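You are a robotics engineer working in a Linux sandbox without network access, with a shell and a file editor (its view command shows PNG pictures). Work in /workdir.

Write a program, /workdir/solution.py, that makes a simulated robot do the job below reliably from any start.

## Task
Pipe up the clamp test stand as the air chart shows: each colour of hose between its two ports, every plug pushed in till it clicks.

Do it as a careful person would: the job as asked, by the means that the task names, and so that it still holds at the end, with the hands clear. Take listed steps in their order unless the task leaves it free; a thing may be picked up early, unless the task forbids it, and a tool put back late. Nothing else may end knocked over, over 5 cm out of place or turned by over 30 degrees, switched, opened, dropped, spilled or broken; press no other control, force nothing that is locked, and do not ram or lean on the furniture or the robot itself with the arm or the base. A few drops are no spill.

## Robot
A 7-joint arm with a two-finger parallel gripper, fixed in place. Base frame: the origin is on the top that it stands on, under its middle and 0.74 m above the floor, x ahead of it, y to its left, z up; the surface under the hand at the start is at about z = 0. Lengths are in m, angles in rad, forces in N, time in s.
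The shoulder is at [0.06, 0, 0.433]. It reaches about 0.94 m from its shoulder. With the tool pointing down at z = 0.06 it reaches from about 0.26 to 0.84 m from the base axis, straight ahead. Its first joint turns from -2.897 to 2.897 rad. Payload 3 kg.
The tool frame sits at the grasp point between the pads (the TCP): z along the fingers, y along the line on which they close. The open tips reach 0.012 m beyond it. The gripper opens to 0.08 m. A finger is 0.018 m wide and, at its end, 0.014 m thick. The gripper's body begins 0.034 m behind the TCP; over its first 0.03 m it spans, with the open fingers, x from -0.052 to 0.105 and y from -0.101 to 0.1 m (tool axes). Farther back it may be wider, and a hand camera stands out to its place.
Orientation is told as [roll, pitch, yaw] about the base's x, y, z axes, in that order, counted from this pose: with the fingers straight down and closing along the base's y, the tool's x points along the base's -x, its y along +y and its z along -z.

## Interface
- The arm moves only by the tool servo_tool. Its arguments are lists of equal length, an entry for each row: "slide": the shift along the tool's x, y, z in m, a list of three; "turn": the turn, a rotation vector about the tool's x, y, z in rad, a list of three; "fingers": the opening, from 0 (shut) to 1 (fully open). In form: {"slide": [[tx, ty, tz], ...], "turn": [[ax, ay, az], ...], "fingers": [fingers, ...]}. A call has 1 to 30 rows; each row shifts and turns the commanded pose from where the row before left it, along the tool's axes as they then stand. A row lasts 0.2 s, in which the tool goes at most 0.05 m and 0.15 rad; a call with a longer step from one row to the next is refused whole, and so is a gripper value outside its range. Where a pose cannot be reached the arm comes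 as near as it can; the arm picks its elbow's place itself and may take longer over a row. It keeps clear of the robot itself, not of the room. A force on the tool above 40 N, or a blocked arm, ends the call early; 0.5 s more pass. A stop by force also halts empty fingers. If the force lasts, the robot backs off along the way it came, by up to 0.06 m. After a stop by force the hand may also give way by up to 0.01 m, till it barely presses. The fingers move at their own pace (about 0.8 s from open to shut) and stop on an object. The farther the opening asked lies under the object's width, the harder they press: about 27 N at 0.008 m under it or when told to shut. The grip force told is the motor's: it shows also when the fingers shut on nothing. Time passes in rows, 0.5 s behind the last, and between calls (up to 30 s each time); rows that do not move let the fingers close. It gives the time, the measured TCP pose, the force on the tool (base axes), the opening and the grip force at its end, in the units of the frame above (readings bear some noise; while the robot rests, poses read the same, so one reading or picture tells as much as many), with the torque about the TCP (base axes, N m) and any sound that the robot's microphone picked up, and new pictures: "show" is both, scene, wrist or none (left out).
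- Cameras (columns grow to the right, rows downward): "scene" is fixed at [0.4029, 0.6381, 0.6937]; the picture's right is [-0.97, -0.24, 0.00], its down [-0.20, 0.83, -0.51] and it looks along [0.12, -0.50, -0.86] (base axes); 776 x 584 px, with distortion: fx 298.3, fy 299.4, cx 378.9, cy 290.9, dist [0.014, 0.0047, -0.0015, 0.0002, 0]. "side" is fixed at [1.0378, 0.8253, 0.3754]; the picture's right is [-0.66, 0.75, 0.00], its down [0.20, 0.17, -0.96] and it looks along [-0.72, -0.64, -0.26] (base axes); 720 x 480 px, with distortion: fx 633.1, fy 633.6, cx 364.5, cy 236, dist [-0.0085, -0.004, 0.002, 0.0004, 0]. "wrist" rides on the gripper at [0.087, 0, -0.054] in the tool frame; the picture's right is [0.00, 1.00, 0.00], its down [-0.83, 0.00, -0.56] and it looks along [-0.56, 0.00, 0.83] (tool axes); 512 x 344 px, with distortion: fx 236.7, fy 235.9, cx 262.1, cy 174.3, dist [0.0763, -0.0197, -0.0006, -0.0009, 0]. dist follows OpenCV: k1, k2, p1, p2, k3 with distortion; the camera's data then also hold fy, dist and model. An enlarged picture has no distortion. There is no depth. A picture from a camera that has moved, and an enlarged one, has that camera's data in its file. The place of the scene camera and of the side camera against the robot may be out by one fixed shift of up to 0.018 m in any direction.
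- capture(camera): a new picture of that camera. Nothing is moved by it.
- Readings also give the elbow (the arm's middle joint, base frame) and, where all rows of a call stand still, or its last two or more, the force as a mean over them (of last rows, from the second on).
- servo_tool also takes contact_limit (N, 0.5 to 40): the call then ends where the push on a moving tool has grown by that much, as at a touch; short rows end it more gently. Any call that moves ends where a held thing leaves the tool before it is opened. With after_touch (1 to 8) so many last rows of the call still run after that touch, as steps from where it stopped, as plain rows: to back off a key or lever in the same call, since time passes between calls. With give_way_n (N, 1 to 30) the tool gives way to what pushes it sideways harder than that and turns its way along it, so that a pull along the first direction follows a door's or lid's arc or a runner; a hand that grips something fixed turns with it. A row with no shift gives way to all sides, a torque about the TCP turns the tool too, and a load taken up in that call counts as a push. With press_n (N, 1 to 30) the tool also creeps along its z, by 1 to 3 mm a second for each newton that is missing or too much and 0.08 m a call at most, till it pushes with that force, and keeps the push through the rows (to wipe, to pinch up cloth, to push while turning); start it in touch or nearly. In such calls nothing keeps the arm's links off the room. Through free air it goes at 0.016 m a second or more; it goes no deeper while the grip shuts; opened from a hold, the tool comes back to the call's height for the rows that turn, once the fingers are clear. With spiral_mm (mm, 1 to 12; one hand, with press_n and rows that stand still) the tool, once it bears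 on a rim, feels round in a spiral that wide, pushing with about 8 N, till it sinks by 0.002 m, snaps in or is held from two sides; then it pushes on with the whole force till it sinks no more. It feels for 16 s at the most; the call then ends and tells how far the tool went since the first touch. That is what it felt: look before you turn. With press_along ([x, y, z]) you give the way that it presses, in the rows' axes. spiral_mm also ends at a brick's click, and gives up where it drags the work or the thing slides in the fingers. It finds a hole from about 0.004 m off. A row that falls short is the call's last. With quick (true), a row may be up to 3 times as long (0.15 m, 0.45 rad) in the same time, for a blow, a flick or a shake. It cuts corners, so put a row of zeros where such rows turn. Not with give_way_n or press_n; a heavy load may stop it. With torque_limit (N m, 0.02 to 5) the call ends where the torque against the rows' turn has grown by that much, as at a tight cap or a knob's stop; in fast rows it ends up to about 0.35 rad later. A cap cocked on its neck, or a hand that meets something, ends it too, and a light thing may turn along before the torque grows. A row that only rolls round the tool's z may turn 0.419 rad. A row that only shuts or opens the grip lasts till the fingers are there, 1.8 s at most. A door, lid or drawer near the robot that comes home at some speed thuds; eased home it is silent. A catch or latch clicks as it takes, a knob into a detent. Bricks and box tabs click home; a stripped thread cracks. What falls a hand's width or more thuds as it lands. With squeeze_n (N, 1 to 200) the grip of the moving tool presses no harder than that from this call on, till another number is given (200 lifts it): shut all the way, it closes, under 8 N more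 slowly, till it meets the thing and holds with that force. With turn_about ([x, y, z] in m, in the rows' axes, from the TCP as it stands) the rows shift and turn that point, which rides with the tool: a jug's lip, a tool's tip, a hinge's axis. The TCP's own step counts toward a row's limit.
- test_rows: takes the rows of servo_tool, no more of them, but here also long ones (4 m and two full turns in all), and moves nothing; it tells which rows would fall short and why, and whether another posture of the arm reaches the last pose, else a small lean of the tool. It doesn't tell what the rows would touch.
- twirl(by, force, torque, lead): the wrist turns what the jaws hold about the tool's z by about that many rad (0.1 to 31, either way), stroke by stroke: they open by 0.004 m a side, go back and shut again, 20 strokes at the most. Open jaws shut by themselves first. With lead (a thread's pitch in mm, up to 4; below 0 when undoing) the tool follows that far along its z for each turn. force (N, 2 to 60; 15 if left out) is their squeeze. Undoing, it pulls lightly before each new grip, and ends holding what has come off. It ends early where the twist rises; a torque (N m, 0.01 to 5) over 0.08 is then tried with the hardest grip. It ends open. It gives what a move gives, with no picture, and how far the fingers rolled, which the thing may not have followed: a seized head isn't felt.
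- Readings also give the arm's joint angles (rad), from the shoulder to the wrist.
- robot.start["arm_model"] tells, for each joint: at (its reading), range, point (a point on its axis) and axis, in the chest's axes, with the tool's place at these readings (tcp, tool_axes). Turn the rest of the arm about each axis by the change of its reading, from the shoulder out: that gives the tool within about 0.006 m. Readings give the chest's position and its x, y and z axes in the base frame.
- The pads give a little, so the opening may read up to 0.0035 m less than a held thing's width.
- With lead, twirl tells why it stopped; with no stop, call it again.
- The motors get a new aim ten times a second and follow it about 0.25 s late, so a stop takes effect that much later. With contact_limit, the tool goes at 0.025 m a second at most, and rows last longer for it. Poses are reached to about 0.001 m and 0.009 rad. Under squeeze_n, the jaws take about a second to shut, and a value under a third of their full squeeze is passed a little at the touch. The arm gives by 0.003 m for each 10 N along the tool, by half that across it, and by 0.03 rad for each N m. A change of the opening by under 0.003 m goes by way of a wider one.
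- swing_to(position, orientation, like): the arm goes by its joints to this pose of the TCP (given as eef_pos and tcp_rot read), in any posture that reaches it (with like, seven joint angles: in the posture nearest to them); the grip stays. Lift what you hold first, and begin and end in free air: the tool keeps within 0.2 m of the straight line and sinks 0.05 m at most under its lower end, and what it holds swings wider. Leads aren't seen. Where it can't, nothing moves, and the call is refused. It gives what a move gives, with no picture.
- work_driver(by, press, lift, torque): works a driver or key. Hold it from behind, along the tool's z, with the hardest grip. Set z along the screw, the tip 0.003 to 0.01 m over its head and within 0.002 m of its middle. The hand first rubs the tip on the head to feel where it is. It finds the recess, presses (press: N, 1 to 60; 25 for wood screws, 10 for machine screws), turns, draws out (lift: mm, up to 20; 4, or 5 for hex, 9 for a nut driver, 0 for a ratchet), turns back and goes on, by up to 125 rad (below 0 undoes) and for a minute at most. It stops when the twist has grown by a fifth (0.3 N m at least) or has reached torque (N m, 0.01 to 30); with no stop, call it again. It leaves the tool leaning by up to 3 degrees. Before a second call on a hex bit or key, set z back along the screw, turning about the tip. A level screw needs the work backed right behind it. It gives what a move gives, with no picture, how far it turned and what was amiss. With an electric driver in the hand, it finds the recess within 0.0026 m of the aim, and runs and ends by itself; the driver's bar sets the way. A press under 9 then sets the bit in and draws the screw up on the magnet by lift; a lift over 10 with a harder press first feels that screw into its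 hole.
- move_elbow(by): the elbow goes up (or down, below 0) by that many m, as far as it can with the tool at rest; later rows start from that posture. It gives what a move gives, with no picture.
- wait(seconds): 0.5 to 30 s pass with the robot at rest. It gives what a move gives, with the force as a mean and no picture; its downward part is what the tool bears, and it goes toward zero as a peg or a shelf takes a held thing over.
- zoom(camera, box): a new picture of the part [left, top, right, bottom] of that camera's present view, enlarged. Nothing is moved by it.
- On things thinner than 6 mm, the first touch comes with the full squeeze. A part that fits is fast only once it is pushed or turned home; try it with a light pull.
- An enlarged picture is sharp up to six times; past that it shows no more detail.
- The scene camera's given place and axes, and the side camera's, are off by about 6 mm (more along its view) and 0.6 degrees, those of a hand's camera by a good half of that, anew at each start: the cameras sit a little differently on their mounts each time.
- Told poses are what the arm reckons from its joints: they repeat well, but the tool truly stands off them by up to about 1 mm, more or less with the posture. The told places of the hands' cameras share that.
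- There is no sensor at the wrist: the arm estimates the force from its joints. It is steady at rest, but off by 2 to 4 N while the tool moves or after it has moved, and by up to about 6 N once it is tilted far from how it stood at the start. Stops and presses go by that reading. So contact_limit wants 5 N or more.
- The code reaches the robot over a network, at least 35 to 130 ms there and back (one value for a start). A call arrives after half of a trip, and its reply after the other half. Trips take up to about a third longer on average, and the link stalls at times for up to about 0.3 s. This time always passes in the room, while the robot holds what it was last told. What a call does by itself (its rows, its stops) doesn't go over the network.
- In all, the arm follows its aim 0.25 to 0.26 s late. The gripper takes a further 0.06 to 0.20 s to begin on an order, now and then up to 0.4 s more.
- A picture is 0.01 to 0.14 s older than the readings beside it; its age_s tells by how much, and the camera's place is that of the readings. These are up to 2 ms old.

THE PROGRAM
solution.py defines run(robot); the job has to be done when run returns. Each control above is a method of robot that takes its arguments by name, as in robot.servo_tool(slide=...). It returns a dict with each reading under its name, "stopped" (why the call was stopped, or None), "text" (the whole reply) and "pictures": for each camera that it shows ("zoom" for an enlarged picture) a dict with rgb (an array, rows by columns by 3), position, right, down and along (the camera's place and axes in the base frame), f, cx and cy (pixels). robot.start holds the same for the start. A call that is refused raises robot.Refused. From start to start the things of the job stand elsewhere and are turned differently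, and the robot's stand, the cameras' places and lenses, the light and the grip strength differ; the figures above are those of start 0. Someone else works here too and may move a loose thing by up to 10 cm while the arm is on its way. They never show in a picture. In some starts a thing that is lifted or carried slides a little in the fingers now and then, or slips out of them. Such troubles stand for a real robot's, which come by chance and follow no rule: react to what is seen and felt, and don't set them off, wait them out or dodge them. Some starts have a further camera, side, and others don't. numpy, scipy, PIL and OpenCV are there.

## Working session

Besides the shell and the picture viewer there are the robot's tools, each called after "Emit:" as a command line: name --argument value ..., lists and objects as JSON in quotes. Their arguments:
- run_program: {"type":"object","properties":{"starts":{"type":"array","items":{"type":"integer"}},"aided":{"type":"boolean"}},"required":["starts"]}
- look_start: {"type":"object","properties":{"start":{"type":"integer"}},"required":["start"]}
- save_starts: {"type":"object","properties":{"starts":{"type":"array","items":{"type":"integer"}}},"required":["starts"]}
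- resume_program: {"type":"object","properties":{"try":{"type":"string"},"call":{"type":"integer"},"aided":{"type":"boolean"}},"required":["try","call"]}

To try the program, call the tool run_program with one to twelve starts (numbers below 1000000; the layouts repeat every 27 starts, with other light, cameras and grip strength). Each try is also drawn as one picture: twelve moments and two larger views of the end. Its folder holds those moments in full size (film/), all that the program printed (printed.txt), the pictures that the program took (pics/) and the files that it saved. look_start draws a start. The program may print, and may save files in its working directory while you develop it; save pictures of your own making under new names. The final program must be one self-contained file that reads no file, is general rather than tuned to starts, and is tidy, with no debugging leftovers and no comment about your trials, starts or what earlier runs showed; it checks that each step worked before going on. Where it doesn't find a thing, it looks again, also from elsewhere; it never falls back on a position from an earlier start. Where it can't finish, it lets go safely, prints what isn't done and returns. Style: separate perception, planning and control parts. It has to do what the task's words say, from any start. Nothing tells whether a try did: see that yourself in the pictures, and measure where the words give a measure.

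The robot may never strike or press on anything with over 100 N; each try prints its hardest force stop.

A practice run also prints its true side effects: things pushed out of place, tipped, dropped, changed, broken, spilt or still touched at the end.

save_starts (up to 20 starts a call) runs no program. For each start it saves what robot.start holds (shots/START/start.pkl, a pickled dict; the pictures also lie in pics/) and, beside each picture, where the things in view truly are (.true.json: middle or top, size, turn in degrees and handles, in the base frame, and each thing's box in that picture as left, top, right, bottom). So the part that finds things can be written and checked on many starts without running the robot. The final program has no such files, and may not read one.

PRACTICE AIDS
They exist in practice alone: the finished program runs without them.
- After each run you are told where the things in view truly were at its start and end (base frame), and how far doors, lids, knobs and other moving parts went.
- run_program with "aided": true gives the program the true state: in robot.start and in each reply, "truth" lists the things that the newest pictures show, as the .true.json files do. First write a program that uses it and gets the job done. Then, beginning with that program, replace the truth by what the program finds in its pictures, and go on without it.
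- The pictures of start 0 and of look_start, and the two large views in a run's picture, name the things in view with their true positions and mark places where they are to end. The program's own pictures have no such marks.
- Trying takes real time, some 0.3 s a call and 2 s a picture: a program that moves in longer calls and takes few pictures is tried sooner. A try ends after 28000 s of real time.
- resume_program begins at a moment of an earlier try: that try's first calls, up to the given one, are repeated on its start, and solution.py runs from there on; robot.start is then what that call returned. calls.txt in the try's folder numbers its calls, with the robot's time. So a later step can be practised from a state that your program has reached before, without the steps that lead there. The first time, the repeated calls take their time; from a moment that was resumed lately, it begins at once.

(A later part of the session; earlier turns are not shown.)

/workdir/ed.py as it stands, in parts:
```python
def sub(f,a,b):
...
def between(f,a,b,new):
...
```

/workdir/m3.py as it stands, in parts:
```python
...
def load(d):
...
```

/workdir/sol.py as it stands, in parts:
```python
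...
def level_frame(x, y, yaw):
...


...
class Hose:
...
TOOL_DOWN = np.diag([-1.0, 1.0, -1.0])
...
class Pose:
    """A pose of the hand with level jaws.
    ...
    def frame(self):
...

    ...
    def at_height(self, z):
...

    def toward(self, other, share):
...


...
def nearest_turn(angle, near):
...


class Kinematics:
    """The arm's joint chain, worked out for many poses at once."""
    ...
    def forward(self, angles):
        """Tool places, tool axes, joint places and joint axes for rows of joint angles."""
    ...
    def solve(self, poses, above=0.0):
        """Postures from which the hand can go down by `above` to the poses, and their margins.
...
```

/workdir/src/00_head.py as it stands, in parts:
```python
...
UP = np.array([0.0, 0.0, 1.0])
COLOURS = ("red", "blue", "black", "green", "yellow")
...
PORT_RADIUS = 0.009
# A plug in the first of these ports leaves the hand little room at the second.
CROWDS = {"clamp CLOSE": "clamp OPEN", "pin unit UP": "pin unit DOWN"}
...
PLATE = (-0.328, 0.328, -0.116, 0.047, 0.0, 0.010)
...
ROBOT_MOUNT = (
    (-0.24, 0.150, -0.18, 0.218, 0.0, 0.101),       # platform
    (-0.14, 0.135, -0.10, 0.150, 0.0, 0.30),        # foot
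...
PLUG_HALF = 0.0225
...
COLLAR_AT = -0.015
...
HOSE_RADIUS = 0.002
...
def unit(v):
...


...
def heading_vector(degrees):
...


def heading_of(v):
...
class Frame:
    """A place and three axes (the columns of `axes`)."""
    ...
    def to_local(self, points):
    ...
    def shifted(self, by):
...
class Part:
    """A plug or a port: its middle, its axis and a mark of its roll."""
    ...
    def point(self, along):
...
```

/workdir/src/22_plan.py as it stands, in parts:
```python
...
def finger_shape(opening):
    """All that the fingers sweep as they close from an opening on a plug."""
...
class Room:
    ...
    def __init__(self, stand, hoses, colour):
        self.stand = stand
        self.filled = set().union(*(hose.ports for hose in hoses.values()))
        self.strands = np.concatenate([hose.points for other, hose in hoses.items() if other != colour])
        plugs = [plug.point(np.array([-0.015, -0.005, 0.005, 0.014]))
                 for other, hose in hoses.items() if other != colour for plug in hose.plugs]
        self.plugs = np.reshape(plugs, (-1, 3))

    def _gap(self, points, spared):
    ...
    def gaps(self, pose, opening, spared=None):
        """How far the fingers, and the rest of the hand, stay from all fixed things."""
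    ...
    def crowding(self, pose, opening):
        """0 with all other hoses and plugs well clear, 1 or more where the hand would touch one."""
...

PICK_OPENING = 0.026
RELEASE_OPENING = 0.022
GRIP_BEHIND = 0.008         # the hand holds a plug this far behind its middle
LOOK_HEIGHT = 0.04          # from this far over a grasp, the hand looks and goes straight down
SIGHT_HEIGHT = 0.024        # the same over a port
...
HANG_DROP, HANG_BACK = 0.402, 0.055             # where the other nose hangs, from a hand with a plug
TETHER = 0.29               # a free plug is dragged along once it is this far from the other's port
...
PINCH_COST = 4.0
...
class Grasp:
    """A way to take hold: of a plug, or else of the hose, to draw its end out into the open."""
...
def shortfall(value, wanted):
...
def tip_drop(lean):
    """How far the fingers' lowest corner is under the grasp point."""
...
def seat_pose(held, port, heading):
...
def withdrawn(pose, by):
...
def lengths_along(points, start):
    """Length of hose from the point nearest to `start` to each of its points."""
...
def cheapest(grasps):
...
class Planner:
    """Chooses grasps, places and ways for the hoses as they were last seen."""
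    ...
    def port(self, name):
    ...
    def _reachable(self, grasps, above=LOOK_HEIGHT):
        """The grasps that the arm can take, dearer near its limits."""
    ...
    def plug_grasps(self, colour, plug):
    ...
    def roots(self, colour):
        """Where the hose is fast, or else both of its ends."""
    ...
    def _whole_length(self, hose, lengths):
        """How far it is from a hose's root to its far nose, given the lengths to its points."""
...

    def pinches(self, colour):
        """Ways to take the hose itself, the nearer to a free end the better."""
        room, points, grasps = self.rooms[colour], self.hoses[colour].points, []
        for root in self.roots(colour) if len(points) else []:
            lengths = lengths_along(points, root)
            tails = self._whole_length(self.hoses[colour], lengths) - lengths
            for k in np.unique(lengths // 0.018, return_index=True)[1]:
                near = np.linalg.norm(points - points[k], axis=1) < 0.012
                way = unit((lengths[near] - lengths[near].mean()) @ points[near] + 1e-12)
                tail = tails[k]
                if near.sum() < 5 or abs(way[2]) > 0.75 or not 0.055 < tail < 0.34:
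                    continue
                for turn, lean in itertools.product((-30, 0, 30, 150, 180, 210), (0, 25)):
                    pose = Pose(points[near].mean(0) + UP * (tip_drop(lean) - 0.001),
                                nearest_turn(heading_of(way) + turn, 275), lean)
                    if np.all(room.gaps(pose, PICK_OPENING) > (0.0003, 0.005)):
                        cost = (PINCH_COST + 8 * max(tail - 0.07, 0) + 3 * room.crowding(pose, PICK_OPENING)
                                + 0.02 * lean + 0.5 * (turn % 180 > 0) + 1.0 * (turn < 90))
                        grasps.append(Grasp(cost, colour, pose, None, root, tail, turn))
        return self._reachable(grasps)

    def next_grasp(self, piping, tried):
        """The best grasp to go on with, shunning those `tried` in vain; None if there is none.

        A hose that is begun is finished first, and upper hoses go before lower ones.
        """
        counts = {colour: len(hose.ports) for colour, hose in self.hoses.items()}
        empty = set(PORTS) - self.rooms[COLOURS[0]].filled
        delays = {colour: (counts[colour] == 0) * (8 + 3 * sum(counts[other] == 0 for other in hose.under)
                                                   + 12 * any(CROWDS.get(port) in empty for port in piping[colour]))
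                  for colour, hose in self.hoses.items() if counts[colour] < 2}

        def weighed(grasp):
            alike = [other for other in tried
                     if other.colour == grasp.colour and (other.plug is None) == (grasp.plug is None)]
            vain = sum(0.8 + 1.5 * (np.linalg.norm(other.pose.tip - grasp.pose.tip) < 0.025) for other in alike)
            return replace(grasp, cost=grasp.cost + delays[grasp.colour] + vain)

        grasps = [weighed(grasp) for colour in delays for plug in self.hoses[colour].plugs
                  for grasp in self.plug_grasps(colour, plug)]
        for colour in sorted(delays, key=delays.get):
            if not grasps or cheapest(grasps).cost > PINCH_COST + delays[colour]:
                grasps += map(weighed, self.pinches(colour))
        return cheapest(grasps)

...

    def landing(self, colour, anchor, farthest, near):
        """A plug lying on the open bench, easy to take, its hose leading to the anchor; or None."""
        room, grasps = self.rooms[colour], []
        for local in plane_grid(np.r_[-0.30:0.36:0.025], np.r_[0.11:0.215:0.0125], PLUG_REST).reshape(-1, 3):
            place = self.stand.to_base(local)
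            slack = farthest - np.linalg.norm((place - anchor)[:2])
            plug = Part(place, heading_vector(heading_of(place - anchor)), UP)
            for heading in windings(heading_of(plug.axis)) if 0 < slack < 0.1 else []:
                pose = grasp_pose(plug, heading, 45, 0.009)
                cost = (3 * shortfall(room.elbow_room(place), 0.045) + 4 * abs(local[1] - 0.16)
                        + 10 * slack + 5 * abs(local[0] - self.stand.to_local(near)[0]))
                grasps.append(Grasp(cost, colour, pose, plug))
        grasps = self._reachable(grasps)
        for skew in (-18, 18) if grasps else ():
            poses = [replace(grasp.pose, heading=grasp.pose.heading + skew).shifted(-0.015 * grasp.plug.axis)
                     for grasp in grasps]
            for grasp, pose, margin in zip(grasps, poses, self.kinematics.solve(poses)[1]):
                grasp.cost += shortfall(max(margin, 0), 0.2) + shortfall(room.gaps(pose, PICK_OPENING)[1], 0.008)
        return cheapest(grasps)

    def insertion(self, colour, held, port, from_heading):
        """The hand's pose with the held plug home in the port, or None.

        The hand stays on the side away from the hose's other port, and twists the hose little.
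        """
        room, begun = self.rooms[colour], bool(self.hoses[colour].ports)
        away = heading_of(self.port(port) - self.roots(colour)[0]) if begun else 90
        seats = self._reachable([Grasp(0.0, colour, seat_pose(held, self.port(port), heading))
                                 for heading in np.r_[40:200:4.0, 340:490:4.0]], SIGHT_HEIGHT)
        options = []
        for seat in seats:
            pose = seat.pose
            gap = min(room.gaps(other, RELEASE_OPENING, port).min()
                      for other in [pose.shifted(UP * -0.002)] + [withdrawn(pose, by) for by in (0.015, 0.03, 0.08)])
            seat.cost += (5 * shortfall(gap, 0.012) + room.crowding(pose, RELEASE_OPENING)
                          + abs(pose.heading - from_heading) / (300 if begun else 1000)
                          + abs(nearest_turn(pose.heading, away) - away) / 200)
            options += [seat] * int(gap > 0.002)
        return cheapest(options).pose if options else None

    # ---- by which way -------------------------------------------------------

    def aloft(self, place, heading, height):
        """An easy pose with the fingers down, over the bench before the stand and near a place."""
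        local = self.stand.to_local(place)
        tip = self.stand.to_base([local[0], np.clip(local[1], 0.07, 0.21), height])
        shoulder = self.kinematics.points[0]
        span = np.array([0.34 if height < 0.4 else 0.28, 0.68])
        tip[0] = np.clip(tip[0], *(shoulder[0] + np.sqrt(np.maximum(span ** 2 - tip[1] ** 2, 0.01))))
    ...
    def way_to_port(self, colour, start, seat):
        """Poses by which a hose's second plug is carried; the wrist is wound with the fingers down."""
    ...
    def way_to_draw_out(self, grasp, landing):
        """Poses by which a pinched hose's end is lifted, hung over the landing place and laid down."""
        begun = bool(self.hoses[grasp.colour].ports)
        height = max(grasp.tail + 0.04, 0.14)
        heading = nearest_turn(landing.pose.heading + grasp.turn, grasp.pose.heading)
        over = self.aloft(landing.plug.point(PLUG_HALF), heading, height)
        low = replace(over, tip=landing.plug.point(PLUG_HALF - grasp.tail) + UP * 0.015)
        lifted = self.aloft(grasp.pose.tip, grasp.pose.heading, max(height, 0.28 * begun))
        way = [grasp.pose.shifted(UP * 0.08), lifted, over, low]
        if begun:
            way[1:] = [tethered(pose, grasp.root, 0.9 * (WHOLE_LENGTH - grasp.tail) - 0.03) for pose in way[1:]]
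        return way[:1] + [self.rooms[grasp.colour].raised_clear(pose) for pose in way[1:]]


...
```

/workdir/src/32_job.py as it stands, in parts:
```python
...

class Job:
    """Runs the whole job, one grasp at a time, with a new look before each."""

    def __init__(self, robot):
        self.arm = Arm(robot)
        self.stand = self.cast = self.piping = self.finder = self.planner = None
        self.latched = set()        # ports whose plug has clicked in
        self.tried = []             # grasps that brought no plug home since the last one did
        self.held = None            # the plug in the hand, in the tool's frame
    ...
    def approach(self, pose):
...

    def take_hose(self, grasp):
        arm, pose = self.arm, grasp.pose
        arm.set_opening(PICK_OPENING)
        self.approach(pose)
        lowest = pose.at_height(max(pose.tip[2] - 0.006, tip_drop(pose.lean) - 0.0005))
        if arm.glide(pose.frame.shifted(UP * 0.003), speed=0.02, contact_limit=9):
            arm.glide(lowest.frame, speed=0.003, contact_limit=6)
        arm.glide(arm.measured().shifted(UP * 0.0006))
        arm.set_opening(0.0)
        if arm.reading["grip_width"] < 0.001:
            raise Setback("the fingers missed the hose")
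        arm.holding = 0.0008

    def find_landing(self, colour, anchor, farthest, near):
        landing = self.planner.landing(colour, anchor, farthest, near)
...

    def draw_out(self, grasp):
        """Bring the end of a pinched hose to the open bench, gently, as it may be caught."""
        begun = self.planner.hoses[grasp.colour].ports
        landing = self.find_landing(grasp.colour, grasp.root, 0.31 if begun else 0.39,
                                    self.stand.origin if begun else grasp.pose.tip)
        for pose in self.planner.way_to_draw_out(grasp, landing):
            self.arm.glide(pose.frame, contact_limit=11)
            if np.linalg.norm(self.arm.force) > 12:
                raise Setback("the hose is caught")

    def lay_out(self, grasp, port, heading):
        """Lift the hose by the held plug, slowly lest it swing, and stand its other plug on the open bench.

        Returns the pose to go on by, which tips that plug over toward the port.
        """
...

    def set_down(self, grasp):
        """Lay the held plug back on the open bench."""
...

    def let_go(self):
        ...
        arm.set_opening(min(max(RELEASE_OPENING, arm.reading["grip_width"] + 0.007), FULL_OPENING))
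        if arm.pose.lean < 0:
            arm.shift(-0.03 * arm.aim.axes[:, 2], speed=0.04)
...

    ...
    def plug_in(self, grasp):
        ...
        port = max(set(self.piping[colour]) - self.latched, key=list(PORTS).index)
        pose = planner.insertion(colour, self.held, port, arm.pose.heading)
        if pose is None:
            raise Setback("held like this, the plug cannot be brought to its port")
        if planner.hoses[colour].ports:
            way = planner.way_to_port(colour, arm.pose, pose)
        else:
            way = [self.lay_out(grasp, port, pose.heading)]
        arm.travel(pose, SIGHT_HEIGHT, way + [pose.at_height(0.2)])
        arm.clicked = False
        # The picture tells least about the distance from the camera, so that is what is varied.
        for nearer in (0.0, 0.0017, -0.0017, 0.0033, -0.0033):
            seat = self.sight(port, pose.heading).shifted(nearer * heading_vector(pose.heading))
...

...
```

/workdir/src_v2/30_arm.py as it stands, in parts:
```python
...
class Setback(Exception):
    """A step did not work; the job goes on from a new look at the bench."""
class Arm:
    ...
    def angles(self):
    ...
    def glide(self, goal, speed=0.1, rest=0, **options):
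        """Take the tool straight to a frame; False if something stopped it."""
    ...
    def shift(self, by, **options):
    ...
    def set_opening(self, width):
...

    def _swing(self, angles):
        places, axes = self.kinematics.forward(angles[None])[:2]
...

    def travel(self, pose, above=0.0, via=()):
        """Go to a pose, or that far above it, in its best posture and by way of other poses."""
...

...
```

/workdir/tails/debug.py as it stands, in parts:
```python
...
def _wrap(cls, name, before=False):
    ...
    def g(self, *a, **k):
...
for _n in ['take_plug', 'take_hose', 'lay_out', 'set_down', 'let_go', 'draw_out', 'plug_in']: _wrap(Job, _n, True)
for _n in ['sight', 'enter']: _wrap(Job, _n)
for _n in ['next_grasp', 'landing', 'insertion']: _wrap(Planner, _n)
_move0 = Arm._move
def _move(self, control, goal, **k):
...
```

```bash
cd /workdir && cat > e1.py <<'EOF'
from ed import *
P='22_plan.py';J='32_job.py';A='30_arm.py';H='00_head.py'
between(H,'# A plug in the first','\n# Boxes','''# A hose at one of these ports is in the hand's way at the others.
CROWDS = {"clamp CLOSE": {"clamp OPEN"}, "regulator AIR": {"clamp OPEN", "clamp CLOSE"},
          "pin unit UP": {"pin unit DOWN"}}
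''')
sub(H,'(-0.24, 0.150, -0.18, 0.218, 0.0, 0.101)','(-0.24, 0.150, -0.18, 0.236, 0.0, 0.101)')
between(A,'    def _swing(','    def travel','''    def _swing(self, angles, splits=4):
        """Go to a posture; with a hose in the hand, the robot may take only short swings."""
        places, axes = self.kinematics.forward(angles[None])[:2]
        turn = Rotation.from_matrix(axes[0] @ TOOL_DOWN)
        before = self.reading
        arrived = self._move(self.robot.swing_to, Frame(places[0], turn.as_matrix() @ TOOL_DOWN),
                             position=places[0].tolist(), orientation=turn.as_euler("xyz").tolist(),
                             like=angles.tolist())
        if self.reading is before:
            return splits > 0 and all(self._swing(part, splits - 1) for part in ((self.angles + angles) / 2, angles))
        if self.reading["stopped"]:
            raise Setback("the arm was stopped on its way")
        return arrived

''')
sub(P,'''        self.plugs = np.reshape(plugs, (-1, 3))
''','''        self.plugs = np.reshape(plugs, (-1, 3))
''')
sub(P,'''PICK_OPENING = 0.026
''','''PICK_OPENING = 0.026
PINCH_OPENING = 0.018
''')
sub(P,'''        delays = {colour: (counts[colour] == 0) * (8 + 3 * sum(counts[other] == 0 for other in hose.under)
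                                                   + 12 * any(CROWDS.get(port) in empty for port in piping[colour]))
                  for colour, hose in self.hoses.items() if counts[colour] < 2}
''','''        delays = {colour: 0 for colour in COLOURS if counts[colour] == 1}
        for colour in [colour for colour in COLOURS if counts[colour] == 0]:
            delays[colour] = (10 + 2 * sum(counts[other] == 0 for other in self.hoses[colour].under)
                              + 15 * sum(len(CROWDS.get(port, set()) & empty) for port in piping[colour]))
''')
between(P,'    def pinches(','    def next_grasp','''    def _pinch_pose(self, colour, place, heading, lean):
        """The fingers as far past a place on the hose as they go without touching anything; or None."""
        nearby = np.reshape([plug.point(COLLAR_AT) for plug in self.hoses[colour].plugs], (-1, 3))
        for floor in (0.0, PLATE[5], place[2] - HOSE_RADIUS):
            tips = np.clip(floor + 0.0013, place[2] - 0.007, place[2] - 0.0006)
            pose = Pose(place, heading, lean).at_height(tips + tip_drop(lean))
            if (np.all(self.rooms[colour].gaps(pose, PINCH_OPENING) > (0.001, 0.005))
                    and np.all(finger_shape(PINCH_OPENING).query(pose.frame.to_local(nearby))[0] > 0.012)):
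                return pose
        return None

    def pinches(self, colour):
        """Ways to take the hose itself, the nearer to a free end the better."""
        room, hose, grasps = self.rooms[colour], self.hoses[colour], []
        for root in self.roots(colour) if len(hose.points) else []:
            lengths = lengths_along(hose.points, root)
            tails = self._whole_length(hose, lengths) - lengths
            for k in np.unique(lengths // 0.015, return_index=True)[1]:
                near = np.linalg.norm(hose.points - hose.points[k], axis=1) < 0.012
                way = unit((lengths[near] - lengths[near].mean()) @ hose.points[near] + 1e-12)
                if near.sum() < 5 or abs(way[2]) > 0.8 or not 0.055 < tails[k] < (0.27 if hose.ports else 0.34):
                    continue
                for turn, lean in itertools.product((-30, 0, 30, 150, 180, 210), (0, 25)):
                    pose = self._pinch_pose(colour, hose.points[near].mean(0),
                                            nearest_turn(heading_of(way) + turn, 275), lean)
                    if pose:
                        cost = (PINCH_COST + 10 * abs(tails[k] - 0.07) + 3 * room.crowding(pose, PINCH_OPENING)
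                                + 0.02 * lean + 0.5 * (turn % 180 > 0) + 1.0 * (turn < 90))
                        grasps.append(Grasp(cost, colour, pose, None, root, tails[k], turn))
        return self._reachable(grasps)

''')
sub(P,'''    def landing(self, colour, anchor, farthest, near):
        """A plug lying on the open bench, easy to take, its hose leading to the anchor; or None."""''','''    def landings(self, colour, anchor, farthest, near):
        """Ways for a plug to lie on the open bench, easy to take, its hose leading to the anchor."""''')
sub(P,'''shortfall(room.gaps(pose, PICK_OPENING)[1], 0.008)
        return cheapest(grasps)''','''shortfall(room.gaps(pose, PICK_OPENING)[1], 0.008)
        return grasps''')
between(P,'    def insertion(','    # ---- by which way','''    def seats(self, colour, held, port):
        """The ways to hold the plug home in the port."""
        room, seats = self.rooms[colour], []
        for seat in self._reachable([Grasp(0.0, colour, seat_pose(held, self.port(port), heading))
                                     for heading in np.r_[40:200:4.0, 340:490:4.0]], SIGHT_HEIGHT):
            poses = [seat.pose.shifted(UP * -0.002)] + [withdrawn(seat.pose, by) for by in (0.015, 0.03, 0.08)]
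            gap = min(room.gaps(pose, RELEASE_OPENING, port).min() for pose in poses)
            if gap > 0.002:
                seat.cost += 5 * shortfall(gap, 0.012) + room.crowding(seat.pose, RELEASE_OPENING)
                seats.append(seat)
        return seats

    def first_seat(self, colour, held, port):
        """For a hose's first plug: its seat, where the other lands, and the pose that hangs it there; or None.

        A hose that is bent double is twisted by twice the angle that its bend is swung round,
        so the hand hangs it with the heading that makes up for this.
        """
        options = []
        for seat, landing in itertools.product(self.seats(colour, held, port),
                                               self.landings(colour, self.port(port), TETHER, self.stand.origin)):
            swing = (heading_of(landing.plug.axis) - seat.pose.heading) % 360 - 180
            heading = seat.pose.heading + 2 * swing
            over = self.aloft(landing.plug.point(PLUG_HALF), heading, HANG_DROP)
            cost = seat.cost + landing.cost + abs(over.heading - heading) / 100 + 3 * shortfall(180 - abs(swing), 60)
            options.append((cost, seat.pose, landing.plug, over.shifted(HANG_BACK * heading_vector(over.heading))))
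        return min(options, key=lambda option: option[0])[1:] if options else None

    def second_seat(self, colour, held, port, start):
        """The seat of a hose's second plug, the hand not across the hose nor twisting it much; or None."""
        root = self.roots(colour)[0]
        before = heading_of(start.tip - root)
        after = nearest_turn(heading_of(self.port(port) - root), before)
        seats = self.seats(colour, held, port)
        for seat in seats:
            seat.cost += (abs(seat.pose.heading - start.heading - 2 * (after - before)) / 200
                          + abs(nearest_turn(seat.pose.heading, after) - after) / 300)
        return cheapest(seats).pose if seats else None

''')
sub(P,'''        lifted = self.aloft(grasp.pose.tip, grasp.pose.heading, max(height, 0.28 * begun))
''','''        lifted = self.aloft(grasp.pose.tip, grasp.pose.heading, max(height, 0.2 * begun))
''')
sub(P,'grasp.tail) + UP * 0.015)','grasp.tail) + UP * 0.023)')
between(J,'    def take_hose(','    def draw_out','''    def take_hose(self, grasp):
        arm = self.arm
        arm.set_opening(PINCH_OPENING)
        self.approach(grasp.pose)
        arm.glide(grasp.pose.frame, speed=0.012, contact_limit=8)
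        arm.set_opening(0.0)
        if arm.reading["grip_width"] < 0.001:
            raise Setback("the fingers missed the hose")
        arm.holding = 0.0008

    def find_landing(self, colour, anchor, farthest, near):
        return needed(cheapest(self.planner.landings(colour, anchor, farthest, near)), "place to lay the plug")

''')
between(J,'    def lay_out(','    def set_down','''    def lay_out(self, grasp, plug, over):
        """Lift the hose by the held plug, slowly lest it swing, and lay its other plug on the open bench."""
        arm, planner = self.arm, self.planner
        far_end = max(planner.roots(grasp.colour), key=lambda end: np.linalg.norm(end - grasp.pose.tip))
        lifted = planner.aloft(0.2 * arm.pose.tip + 0.8 * far_end, over.heading, 0.34)
        arm.travel(lifted, via=[arm.pose.at_height(max(arm.pose.tip[2], 0.16))])
        for share in (0.0, 0.5, 1.0):
            arm.glide(lifted.toward(over, share).at_height(HANG_DROP + 0.05).frame, speed=0.05)
        arm.glide(over.frame.shifted(UP * 0.015), speed=0.03)
        arm.shift(UP * -0.02, speed=0.005)
        arm.shift(-0.08 * plug.axis - 0.05 * UP, speed=0.04)

''')
between(J,'''        pose = planner.insertion(''','''        arm.travel(pose, SIGHT''','''        if planner.hoses[colour].ports:
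            pose = needed(planner.second_seat(colour, self.held, port, arm.pose), f"way to {port}")
            way = planner.way_to_port(colour, arm.pose, pose)
        else:
            pose, plug, over = needed(planner.first_seat(colour, self.held, port), f"way to {port}")
            self.lay_out(grasp, plug, over)
            way = [planner.aloft(plug.point(-0.11), heading, 0.3) for heading in (over.heading, pose.heading)]
''')
sub(J,'if arm.pose.lean < 0:','if arm.pose.lean < -10:')
sub(J,'''class Job:''','''def needed(choice, what):
    if choice is None:
        raise Setback(f"there is no {what}")
    return choice


class Job:''')
sub('tails/debug.py',"['next_grasp', 'landing', 'insertion']: _wrap(Planner, _n)","['next_grasp', 'first_seat', 'second_seat']: _wrap(Planner, _n)")
sub('tails/debug.py',"['sight', 'enter']","['sight', 'enter', 'find_landing']")
EOF
python e1.py; ./build.sh; cat > k5.py <<'EOF'
from ld import *
K=Kinematics(pickle.load(open('shots/0/start.pkl','rb')))
held=Part(np.array([-.0007,0,.012]),unit(np.array([1.,0,1])),unit(np.array([1.,0,-1])))
PIP=dict(red=['valve SUPPLY','regulator AIR'],blue=['valve GRIP','clamp CLOSE'],black=['valve FREE','clamp OPEN'],green=['valve LIFT','pin unit UP'],yellow=['valve DROP','pin unit DOWN'])
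for o in ((.43,.078),(.43,.178),(.48,.128)):
    S=level_frame(*o,0);K.stand=S;print(o)
    H={c:Hose(np.array([[2.,2,0]]),[],set(),set()) for c in COLOURS}
    for c in ('black','blue','yellow','red','green'):
        P=Planner(K,S,H);t=time.time();p,plug,over=P.first_seat(c,held,PIP[c][1]);t=time.time()-t
        q,m=K.solve([p],.024);mo=K.solve([over,over.shifted(-.08*plug.axis-.05*UP)],.05)[1]
        H[c].ports={PIP[c][1]};P=Planner(K,S,H);g=cheapest(P.plug_grasps(c,plug))
        s=g and P.second_seat(c,held,PIP[c][0],g.pose);H[c].ports=set(PIP[c])
        print('  ',c,'seat',p.heading,m,'B',S.to_local(plug.centre)[:2],'D%.0f HL%.0f'%(heading_of(plug.axis),over.heading),mo,'pick',g and ('%.0f %.1f'%(g.pose.heading,g.cost)),'2nd',s and s.heading,'t%.1f'%t)
EOF
python k5.py
```

```text
(0.43, 0.078)
   black seat 148.0 [0.13] B [0.2 0.2] D96 HL397 [0.44 0.36] pick 96 0.0 2nd 136.0 t1.2
   blue seat 388.0 [0.37] B [0.05 0.18] D109 HL190 [0.61 0.49] pick 109 0.0 2nd 396.0 t1.3
   yellow seat 392.0 [0.11] B [-0.12  0.18] D65 HL128 [-0.21 -0.25] pick 77 0.8 2nd 100.0 t0.9
   red seat 144.0 [0.38] B [0.23 0.21] D86 HL389 [0.53 0.45] pick 86 0.0 2nd 396.0 t1.2
   green seat 416.0 [0.3] B [-0.12  0.21] D84 HL129 [-0.21 -0.25] pick 84 0.0 2nd 88.0 t1.7
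(0.43, 0.178)
   black seat 152.0 [0.15] B [0.18 0.2 ] D101 HL406 [0.43 0.34] pick 101 0.0 2nd 136.0 t1.1
   blue seat 388.0 [0.37] B [0.05 0.18] D109 HL190 [0.82 0.66] pick 109 0.0 2nd 396.0 t1.5
   yellow seat 392.0 [0.23] B [-0.22  0.21] D86 HL149 [-0.59 -0.4 ] pick 98 0.8 2nd 88.0 t0.6
   red seat 144.0 [0.4] B [0.2  0.21] D93 HL403 [0.45 0.37] pick 93 0.0 2nd 396.0 t1.1
   green seat 416.0 [0.43] B [-0.22  0.2 ] D106 HL155 [-0.56 -0.45] pick 106 0.0 2nd 92.0 t1.4
(0.48, 0.128)
   black seat 152.0 [0.19] B [0.18 0.2 ] D101 HL400 [0.44 0.36] pick 101 0.0 2nd 136.0 t1.1
   blue seat 388.0 [0.35] B [0.05 0.18] D109 HL190 [0.84 0.7 ] pick 109 0.0 2nd 396.0 t1.3
   yellow seat 392.0 [0.28] B [-0.22  0.21] D86 HL141 [-0.34 -0.31] pick 86 0.8 2nd 100.0 t1.4
   red seat 144.0 [0.41] B [0.2  0.21] D93 HL400 [0.44 0.36] pick 93 0.0 2nd 396.0 t1.4
   green seat 416.0 [0.49] B [-0.2   0.21] D100 HL144 [-0.23 -0.36] pick 100 0.0 2nd 88.0 t2.2
```

```bash
cd /workdir && ls && wc -l src/* && cat src/00_head.py && cat src/20_reach.py
```

```text
base.py
build.sh
c1.py
c2.py
e1.py
ed.py
ev.py
k1.py
k2.py
k3.py
k4.py
k5.py
k6.py
ld.py
m1.py
m2.py
m3.py
m4.py
m5.py
m6.py
pics
runs
s1.py
sh.py
sheet.py
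shots
show.py
sol.py
solution.py
src
src_v1
src_v2
start0
t1.py
t10.py
t11.py
t12.py
t13.py
t14.py
t15.py
t2.py
t3.py
t4.py
t5.py
t6.py
t7.py
t8.py
t9.py
tails
v
viz.py
  169 src/00_head.py
  134 src/10_pictures.py
  177 src/12_fit.py
  260 src/14_scene.py
  168 src/20_reach.py
  347 src/22_plan.py
  124 src/30_arm.py
  280 src/32_job.py
 1659 total
"""Pipe up the clamp test stand as its air chart shows.

The plugs lie flat and the ports face up.  So a plug is taken with the hand
leaning 45 degrees over its hose and put in with the hand leaning 45 degrees
the other way; in both poses the hand camera sees the plug from the side.

Parts: known shapes, perception, planning, control.  Units are m, N and, for
the hand's heading and lean, degrees.
"""
import itertools
from contextlib import suppress
from dataclasses import dataclass, replace
from functools import lru_cache

import cv2
import numpy as np
from scipy import ndimage
from scipy.optimize import least_squares, linear_sum_assignment
from scipy.sparse.csgraph import connected_components, dijkstra, minimum_spanning_tree
from scipy.spatial import cKDTree
from scipy.spatial.transform import Rotation

# =============================================================================
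# Known shapes.  The stand's frame lies on the bench under the middle valve
# port, x along the row of valve ports and y toward the bench's front edge.
# =============================================================================

UP = np.array([0.0, 0.0, 1.0])
COLOURS = ("red", "blue", "black", "green", "yellow")

PORTS = {
    "valve SUPPLY": (0.084, 0.0, 0.0585),
    "valve GRIP": (0.042, 0.0, 0.0585),
    "valve FREE": (0.0, 0.0, 0.0585),
    "valve LIFT": (-0.042, 0.0, 0.0585),
    "valve DROP": (-0.084, 0.0, 0.0585),
    "regulator AIR": (0.212, 0.006, 0.0585),
    "clamp CLOSE": (0.143, -0.086, 0.0705),
    "clamp OPEN": (0.232, -0.086, 0.0705),
    "pin unit UP": (-0.153, -0.061, 0.0705),
    "pin unit DOWN": (-0.242, -0.061, 0.0705),
}
PORT_TOPS = np.array(list(PORTS.values()))
PORT_RADIUS = 0.009
# A hose at one of these ports is in the hand's way at the others.
CROWDS = {"clamp CLOSE": {"clamp OPEN"}, "regulator AIR": {"clamp OPEN", "clamp CLOSE"},
          "pin unit UP": {"pin unit DOWN"}}

# Boxes are (x from, x to, y from, y to, z from, z to).
PLATE = (-0.328, 0.328, -0.116, 0.047, 0.0, 0.010)
FITTINGS = (
    (-0.108, 0.108, -0.018, 0.034, 0.0, 0.042),     # valve block
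    (-0.096, 0.054, -0.086, -0.018, 0.0, 0.050),    # solenoids
    (0.192, 0.276, -0.006, 0.038, 0.0, 0.042),      # regulator
    (0.244, 0.276, 0.0, 0.032, 0.0, 0.066),         # its knob
    (0.126, 0.249, -0.099, -0.053, 0.0, 0.054),     # clamp cylinder
    (0.249, 0.290, -0.096, -0.056, 0.0, 0.078),     # clamp head
    (0.270, 0.330, -0.085, -0.067, 0.07, 0.110),    # clamp lever
    (-0.259, -0.136, -0.073, -0.029, 0.0, 0.054),   # pin unit
    (-0.320, -0.259, -0.063, -0.037, 0.0, 0.045),   # its pin
    (0.276, 0.345, -0.005, 0.024, 0.0, 0.032),      # supply line
    (0.328, 0.360, -0.400, 0.005, 0.0, 0.024),
)
UNDER_LEVER = (0.28, 0.40, -0.20, -0.09, 0.0, 0.11)      # a hose seen here may have slipped under it
ROUND_LEVER = ((0.40, 0.03, 0.18), (0.38, -0.05, 0.28), (0.24, -0.02, 0.34))
BENCH_FRONT = 0.28                  # the bench's edge, in the stand's frame
CHART_FRONT = -0.12                 # the chart's foot stays behind the plate
ELBOW_LIMIT = -0.26                 # farther back, the elbow nears the wall and its lamp
STAND_BULK = (-0.26, 0.33, -0.20, 0.02, 0.0, 0.09)      # all that the wrist has to stay over

# The robot's own mounting, in the base frame.
ROBOT_MOUNT = (
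    (-0.24, 0.150, -0.18, 0.236, 0.0, 0.101),       # platform
    (-0.14, 0.135, -0.10, 0.150, 0.0, 0.30),        # foot
    (-0.23, -0.13, 0.09, 0.190, 0.1, 1.0),          # camera pole
)

# A plug, measured from its middle toward its nose.
PLUG_HALF = 0.0225
PLUG_REST = 0.007                   # height of its axis when it lies flat
SHOULDER = 0.0095                   # the face that seats on the port
COLLAR_AT = -0.015
HEX_RADIUS = 0.00804
HEX_SPAN = (-0.00745, 0.0087)
HOSE_LENGTH = 0.40
HOSE_RADIUS = 0.002

# The hand, in the tool's frame.  Its blocks run between two rectangles (x from, to, y from, to, z).
HAND_CAMERA = np.array([0.087, 0.0, -0.054])
FULL_OPENING = 0.08
ELBOW_RADIUS, WRIST_RADIUS = 0.09, 0.05
WRIST_SPAN = np.array([-0.01, 0.03, 0.07])      # along the sixth joint's axis
HAND_BLOCKS = (
    ((-0.018, 0.018, -0.101, 0.101, -0.034), (-0.028, 0.028, -0.101, 0.101, -0.107)),   # body
    ((-0.052, -0.030, -0.016, 0.016, -0.045), (-0.052, -0.030, -0.016, 0.016, -0.081)),  # cable box
    ((0.094, 0.096, -0.012, 0.012, -0.049), (0.074, 0.108, -0.012, 0.012, -0.066)),     # camera
    ((0.074, 0.108, -0.012, 0.012, -0.066), (0.020, 0.070, -0.012, 0.012, -0.100)),     # its stalk
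    ((-0.044, 0.044, -0.044, 0.044, -0.107), (-0.044, 0.044, -0.044, 0.044, -0.160)),   # wrist
)


def unit(v):
    return v / np.linalg.norm(v, axis=-1, keepdims=True)


def rotation(vector):
    return Rotation.from_rotvec(vector).as_matrix()


def heading_vector(degrees):
    a = np.radians(degrees)
    return np.stack([np.cos(a), np.sin(a), np.zeros_like(a)], -1)


def heading_of(v):
    return np.degrees(np.arctan2(v[..., 1], v[..., 0]))


def box_distance(points, boxes):
    """Distance of points from the nearest of some boxes."""
    x, y, z = np.moveaxis(np.asarray(points), -1, 0).copy()
    return np.sqrt(np.min([(x - x.clip(x0, x1)) ** 2 + (y - y.clip(y0, y1)) ** 2 + (z - z.clip(z0, z1)) ** 2
                           for x0, x1, y0, y1, z0, z1 in boxes], axis=0))


@dataclass
class Frame:
    """A place and three axes (the columns of `axes`)."""
    origin: np.ndarray
    axes: np.ndarray

    def to_base(self, points):
        return np.asarray(points) @ self.axes.T + self.origin

    def to_local(self, points):
        return (np.asarray(points) - self.origin) @ self.axes

    def shifted(self, by):
        return Frame(self.origin + by, self.axes)


@dataclass
class Part:
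    """A plug or a port: its middle, its axis and a mark of its roll."""
    centre: np.ndarray
    axis: np.ndarray
    flat: np.ndarray

    def moved(self, step):
        turn = rotation(step[3:])
        return Part(self.centre + step[:3], turn @ self.axis, turn @ self.flat)

    def within(self, frame):
        return Part(frame.to_local(self.centre), self.axis @ frame.axes, self.flat @ frame.axes)

    def carried_by(self, frame):
        return Part(frame.to_base(self.centre), frame.axes @ self.axis, frame.axes @ self.flat)

    def point(self, along):
        return self.centre + np.multiply.outer(along, self.axis)


def post_distance(points, tops):
    """Distance of points from the nearest of some posts as thick as a port."""
    offset = np.asarray(points)[..., None, :] - tops
    sideways = np.hypot(offset[..., 0], offset[..., 1]) - PORT_RADIUS
    return np.hypot(np.maximum(sideways, 0), np.maximum(offset[..., 2], 0)).min(-1)


# =============================================================================
# Planning
# =============================================================================

TOOL_DOWN = np.diag([-1.0, 1.0, -1.0])


def tool_axes(heading, lean):
    turn = Rotation.from_euler("yz", np.stack([lean, heading - 180], -1), degrees=True)
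    return turn.as_matrix() @ TOOL_DOWN


@dataclass
class Pose:
    """A pose of the hand with level jaws.

    The camera is on the side of `heading`, which is not wrapped and so also
    tells how far the wrist is wound.  With `lean` above 0 the fingers point
    toward the heading.
    """
    tip: np.ndarray
    heading: float
    lean: float

    @property
    def frame(self):
        return Frame(self.tip, tool_axes(self.heading, self.lean))

    def shifted(self, by):
        return replace(self, tip=self.tip + by)

    def at_height(self, z):
        return self.shifted(UP * (z - self.tip[2]))

    def toward(self, other, share):
        return Pose(self.tip + share * (other.tip - self.tip),
                    self.heading + share * (other.heading - self.heading),
                    self.lean + share * (other.lean - self.lean))


def pose_with_eye(eye, heading, lean):
    pose = Pose(np.asarray(eye, float), heading, lean)
    return pose.shifted(-pose.frame.axes @ HAND_CAMERA)


def nearest_turn(angle, near):
    return near + (angle - near + 180) % 360 - 180


class Kinematics:
    """The arm's joint chain, worked out for many poses at once."""

    def __init__(self, start):
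        model, chest = start["arm_model"], np.array(start["chest position"])
        self.rest = np.array(model["at"])
        self.low, self.high = np.array(model["range"]).T
        self.points = np.array(model["point"]) + chest
        self.axes = unit(np.array(model["axis"]))
        self.tool = Frame(np.array(model["tcp"]) + chest, np.array(model["tool_axes"]).T)
        self.stand = None

    def forward(self, angles):
        """Tool places, tool axes, joint places and joint axes for rows of joint angles."""
        turn, shift = np.tile(np.eye(3), (len(angles), 1, 1)), np.zeros((len(angles), 3))
        points, axes = [], []
        for point, axis, change in zip(self.points, self.axes, (angles - self.rest).T):
            points.append(turn @ point + shift)
            axes.append(turn @ axis)
            turn = turn @ rotation(np.outer(change, axis))
            shift = points[-1] - turn @ point
        return (turn @ self.tool.origin + shift, turn @ self.tool.axes,
                np.stack(points, 1), np.stack(axes, 1))

    def leeway(self, pivots, hinges):
        """How far the elbow stays from wall and pole, and the wrist from the stand, once that is found."""
        if self.stand is None:
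            return np.ones((3, len(pivots)))
        wrist = self.stand.to_local(pivots[:, 5, None] + WRIST_SPAN[:, None] * hinges[:, 5, None])
        return np.array([self.stand.to_local(pivots[:, 3])[:, 1] - ELBOW_LIMIT,
                         box_distance(pivots[:, 3], ROBOT_MOUNT) - ELBOW_RADIUS,
                         box_distance(wrist, [STAND_BULK]).min(1) - WRIST_RADIUS])

    def settle(self, angles, poses, rounds):
        """Bring rows of joint angles to the poses while easing them away from their limits.

        Also gives each row's least margin to a limit, below 0 if the pose is missed.
        """
        tips = np.array([pose.tip for pose in poses])
        wanted = tool_axes(*np.array([(pose.heading, pose.lean) for pose in poses], float).T)
        for left in range(rounds, 0, -1):
            places, axes, pivots, hinges = self.forward(angles)
            error = np.hstack([tips - places, 0.15 * np.cross(axes, wanted, axis=1).sum(2)])
            effect = np.concatenate([np.cross(hinges, places[:, None] - pivots), 0.3 * hinges], 2)
            ease = np.exp((self.low - angles) / 0.3) - np.exp((angles - self.high) / 0.3)
            ease[:, 2] -= 0.15 * angles[:, 2]
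            leeway = self.leeway(pivots, hinges)
            leftward = np.cross(hinges[:, :3], pivots[:, 3, None] - pivots[:, :3])[..., 1]
            ease[:, :3] += 15 * np.exp(-leeway[0, :, None].clip(0) / 0.05) * leftward
            ease *= 0.4 * (left > 5 or rounds < 5)
            rest = error - np.einsum("nji,nj->ni", effect, ease)
            push = np.linalg.solve(effect.swapaxes(1, 2) @ effect + 1e-4 * np.eye(6), rest[..., None])
            step = (effect @ push)[..., 0] + ease
            step /= np.maximum(1, np.abs(step).max(1, keepdims=True) / 0.3)
            angles = np.clip(angles + step, self.low, self.high)
            backward = np.abs(angles[:, 0]) + np.abs(angles[:, 2]) > np.pi      # the shoulder has a plainer twin
            angles[backward, :3] = angles[backward, :3] * (1, -1, 1) - np.sign(angles[backward, :3]) * (np.pi, 0, np.pi)
        margin = np.hstack([angles - self.low, self.high - angles, 8 * leeway.T]).min(1)
        return angles, np.where(np.linalg.norm(error, axis=1) < 3e-4, margin, -1.0)

    def solve(self, poses, above=0.0):
        """Postures from which the hand can go down by `above` to the poses, and their margins.

        Each is the better of two: got by turning the hand first, or by leaning it first.
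        """
        upright = [replace(pose, heading=np.clip(pose.heading, *span), lean=0.0)
                   for span in ((0, 500), (180, 280)) for pose in poses]
        targets = poses + poses
        leaning = [replace(first, lean=pose.lean) for first, pose in zip(upright, targets)]
        tips = np.array([pose.tip for pose in targets])
        swing = heading_of(tips - self.points[0]) - heading_of(self.tool.origin - self.points[0])
        wind = np.array([pose.heading for pose in upright]) - 180 - heading_of(-self.tool.axes[:, 0])
        angles = np.tile(self.rest, (len(targets), 1))
        angles[:, [0, 6]] += np.radians([swing, swing - wind]).T
        for starts, ends in ((upright, leaning), (leaning, targets)):
            for share in np.linspace(0.125, 1, 8):
                angles, _ = self.settle(angles, [a.toward(b, share) for a, b in zip(starts, ends)], 2)
        angles, margins = self.settle(angles, targets, 50)
        best = margins.reshape(2, -1).argmax(0) * len(poses) + np.arange(len(poses))
        angles, higher = self.settle(angles[best], [pose.shifted(UP * above) for pose in poses], 12)
        return angles, np.minimum(margins[best], higher)

    def nearest(self, angles, tip, pointing):
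        """A posture like this one with the tool at a place, pointing as asked where the joints allow."""
        def misfit(trial):
            places, axes, *joints = self.forward(trial[None])
            return np.concatenate([(places[0] - tip) / 0.015, (axes[0, :, 2] - pointing) / 0.3, trial - angles,
                                   np.maximum(0.04 - self.leeway(*joints)[:, 0], 0) / 0.015])

        bounds = self.low + 0.15, self.high - 0.15
        return least_squares(misfit, np.clip(angles, *bounds), bounds=bounds, ftol=1e-3).x

    def route(self, first, last, poses):
        """The postures to pass between two others, to go by way of the poses and near the lines between."""
        marks = np.array([(pose.heading, pose.lean, *(100 * pose.tip)) for pose in poses])
        progress = np.cumsum(np.abs(np.diff(marks, axis=0)).sum(1) + 1e-9)
        postures = [self.nearest(first + share * (last - first), pose.tip, pose.frame.axes[:, 2])
                    for pose, share in zip(poses[1:-1], progress / progress[-1])]
        return [posture for a, b in zip([first] + postures, postures + [last])
                for posture in self._split(a, b, 2)][:-1]

    def _split(self, first, last, depth):
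        between = np.linspace(first, last, 5)
        places, axes = self.forward(between)[:2]
        line = np.linspace(places[0], places[-1], 41)
        off_line = np.linalg.norm(places[:, None] - line, axis=2).min(1)
        if depth == 0 or np.all(off_line < np.clip(0.25 * (places[:, 2] - 0.11), 0.01, 0.07)):
            return [last]
        middle = self.nearest(between[2], line[20], unit(axes[0, :, 2] + axes[-1, :, 2]))
        return self._split(first, middle, depth - 1) + self._split(middle, last, depth - 1)

    def pose_of(self, frame, angles):
        """The pose with level jaws that is nearest to a frame of the tool."""
        wound = 180 + np.degrees(angles @ (1, 0, 0.8, 0, -0.9, 0, -1))
        heading = nearest_turn(heading_of(frame.axes[:, 1]) + 90, wound)
        lean = np.arctan2(frame.axes[:, 2] @ heading_vector(heading), -frame.axes[2, 2])
        return Pose(frame.origin, heading, np.degrees(lean))
```

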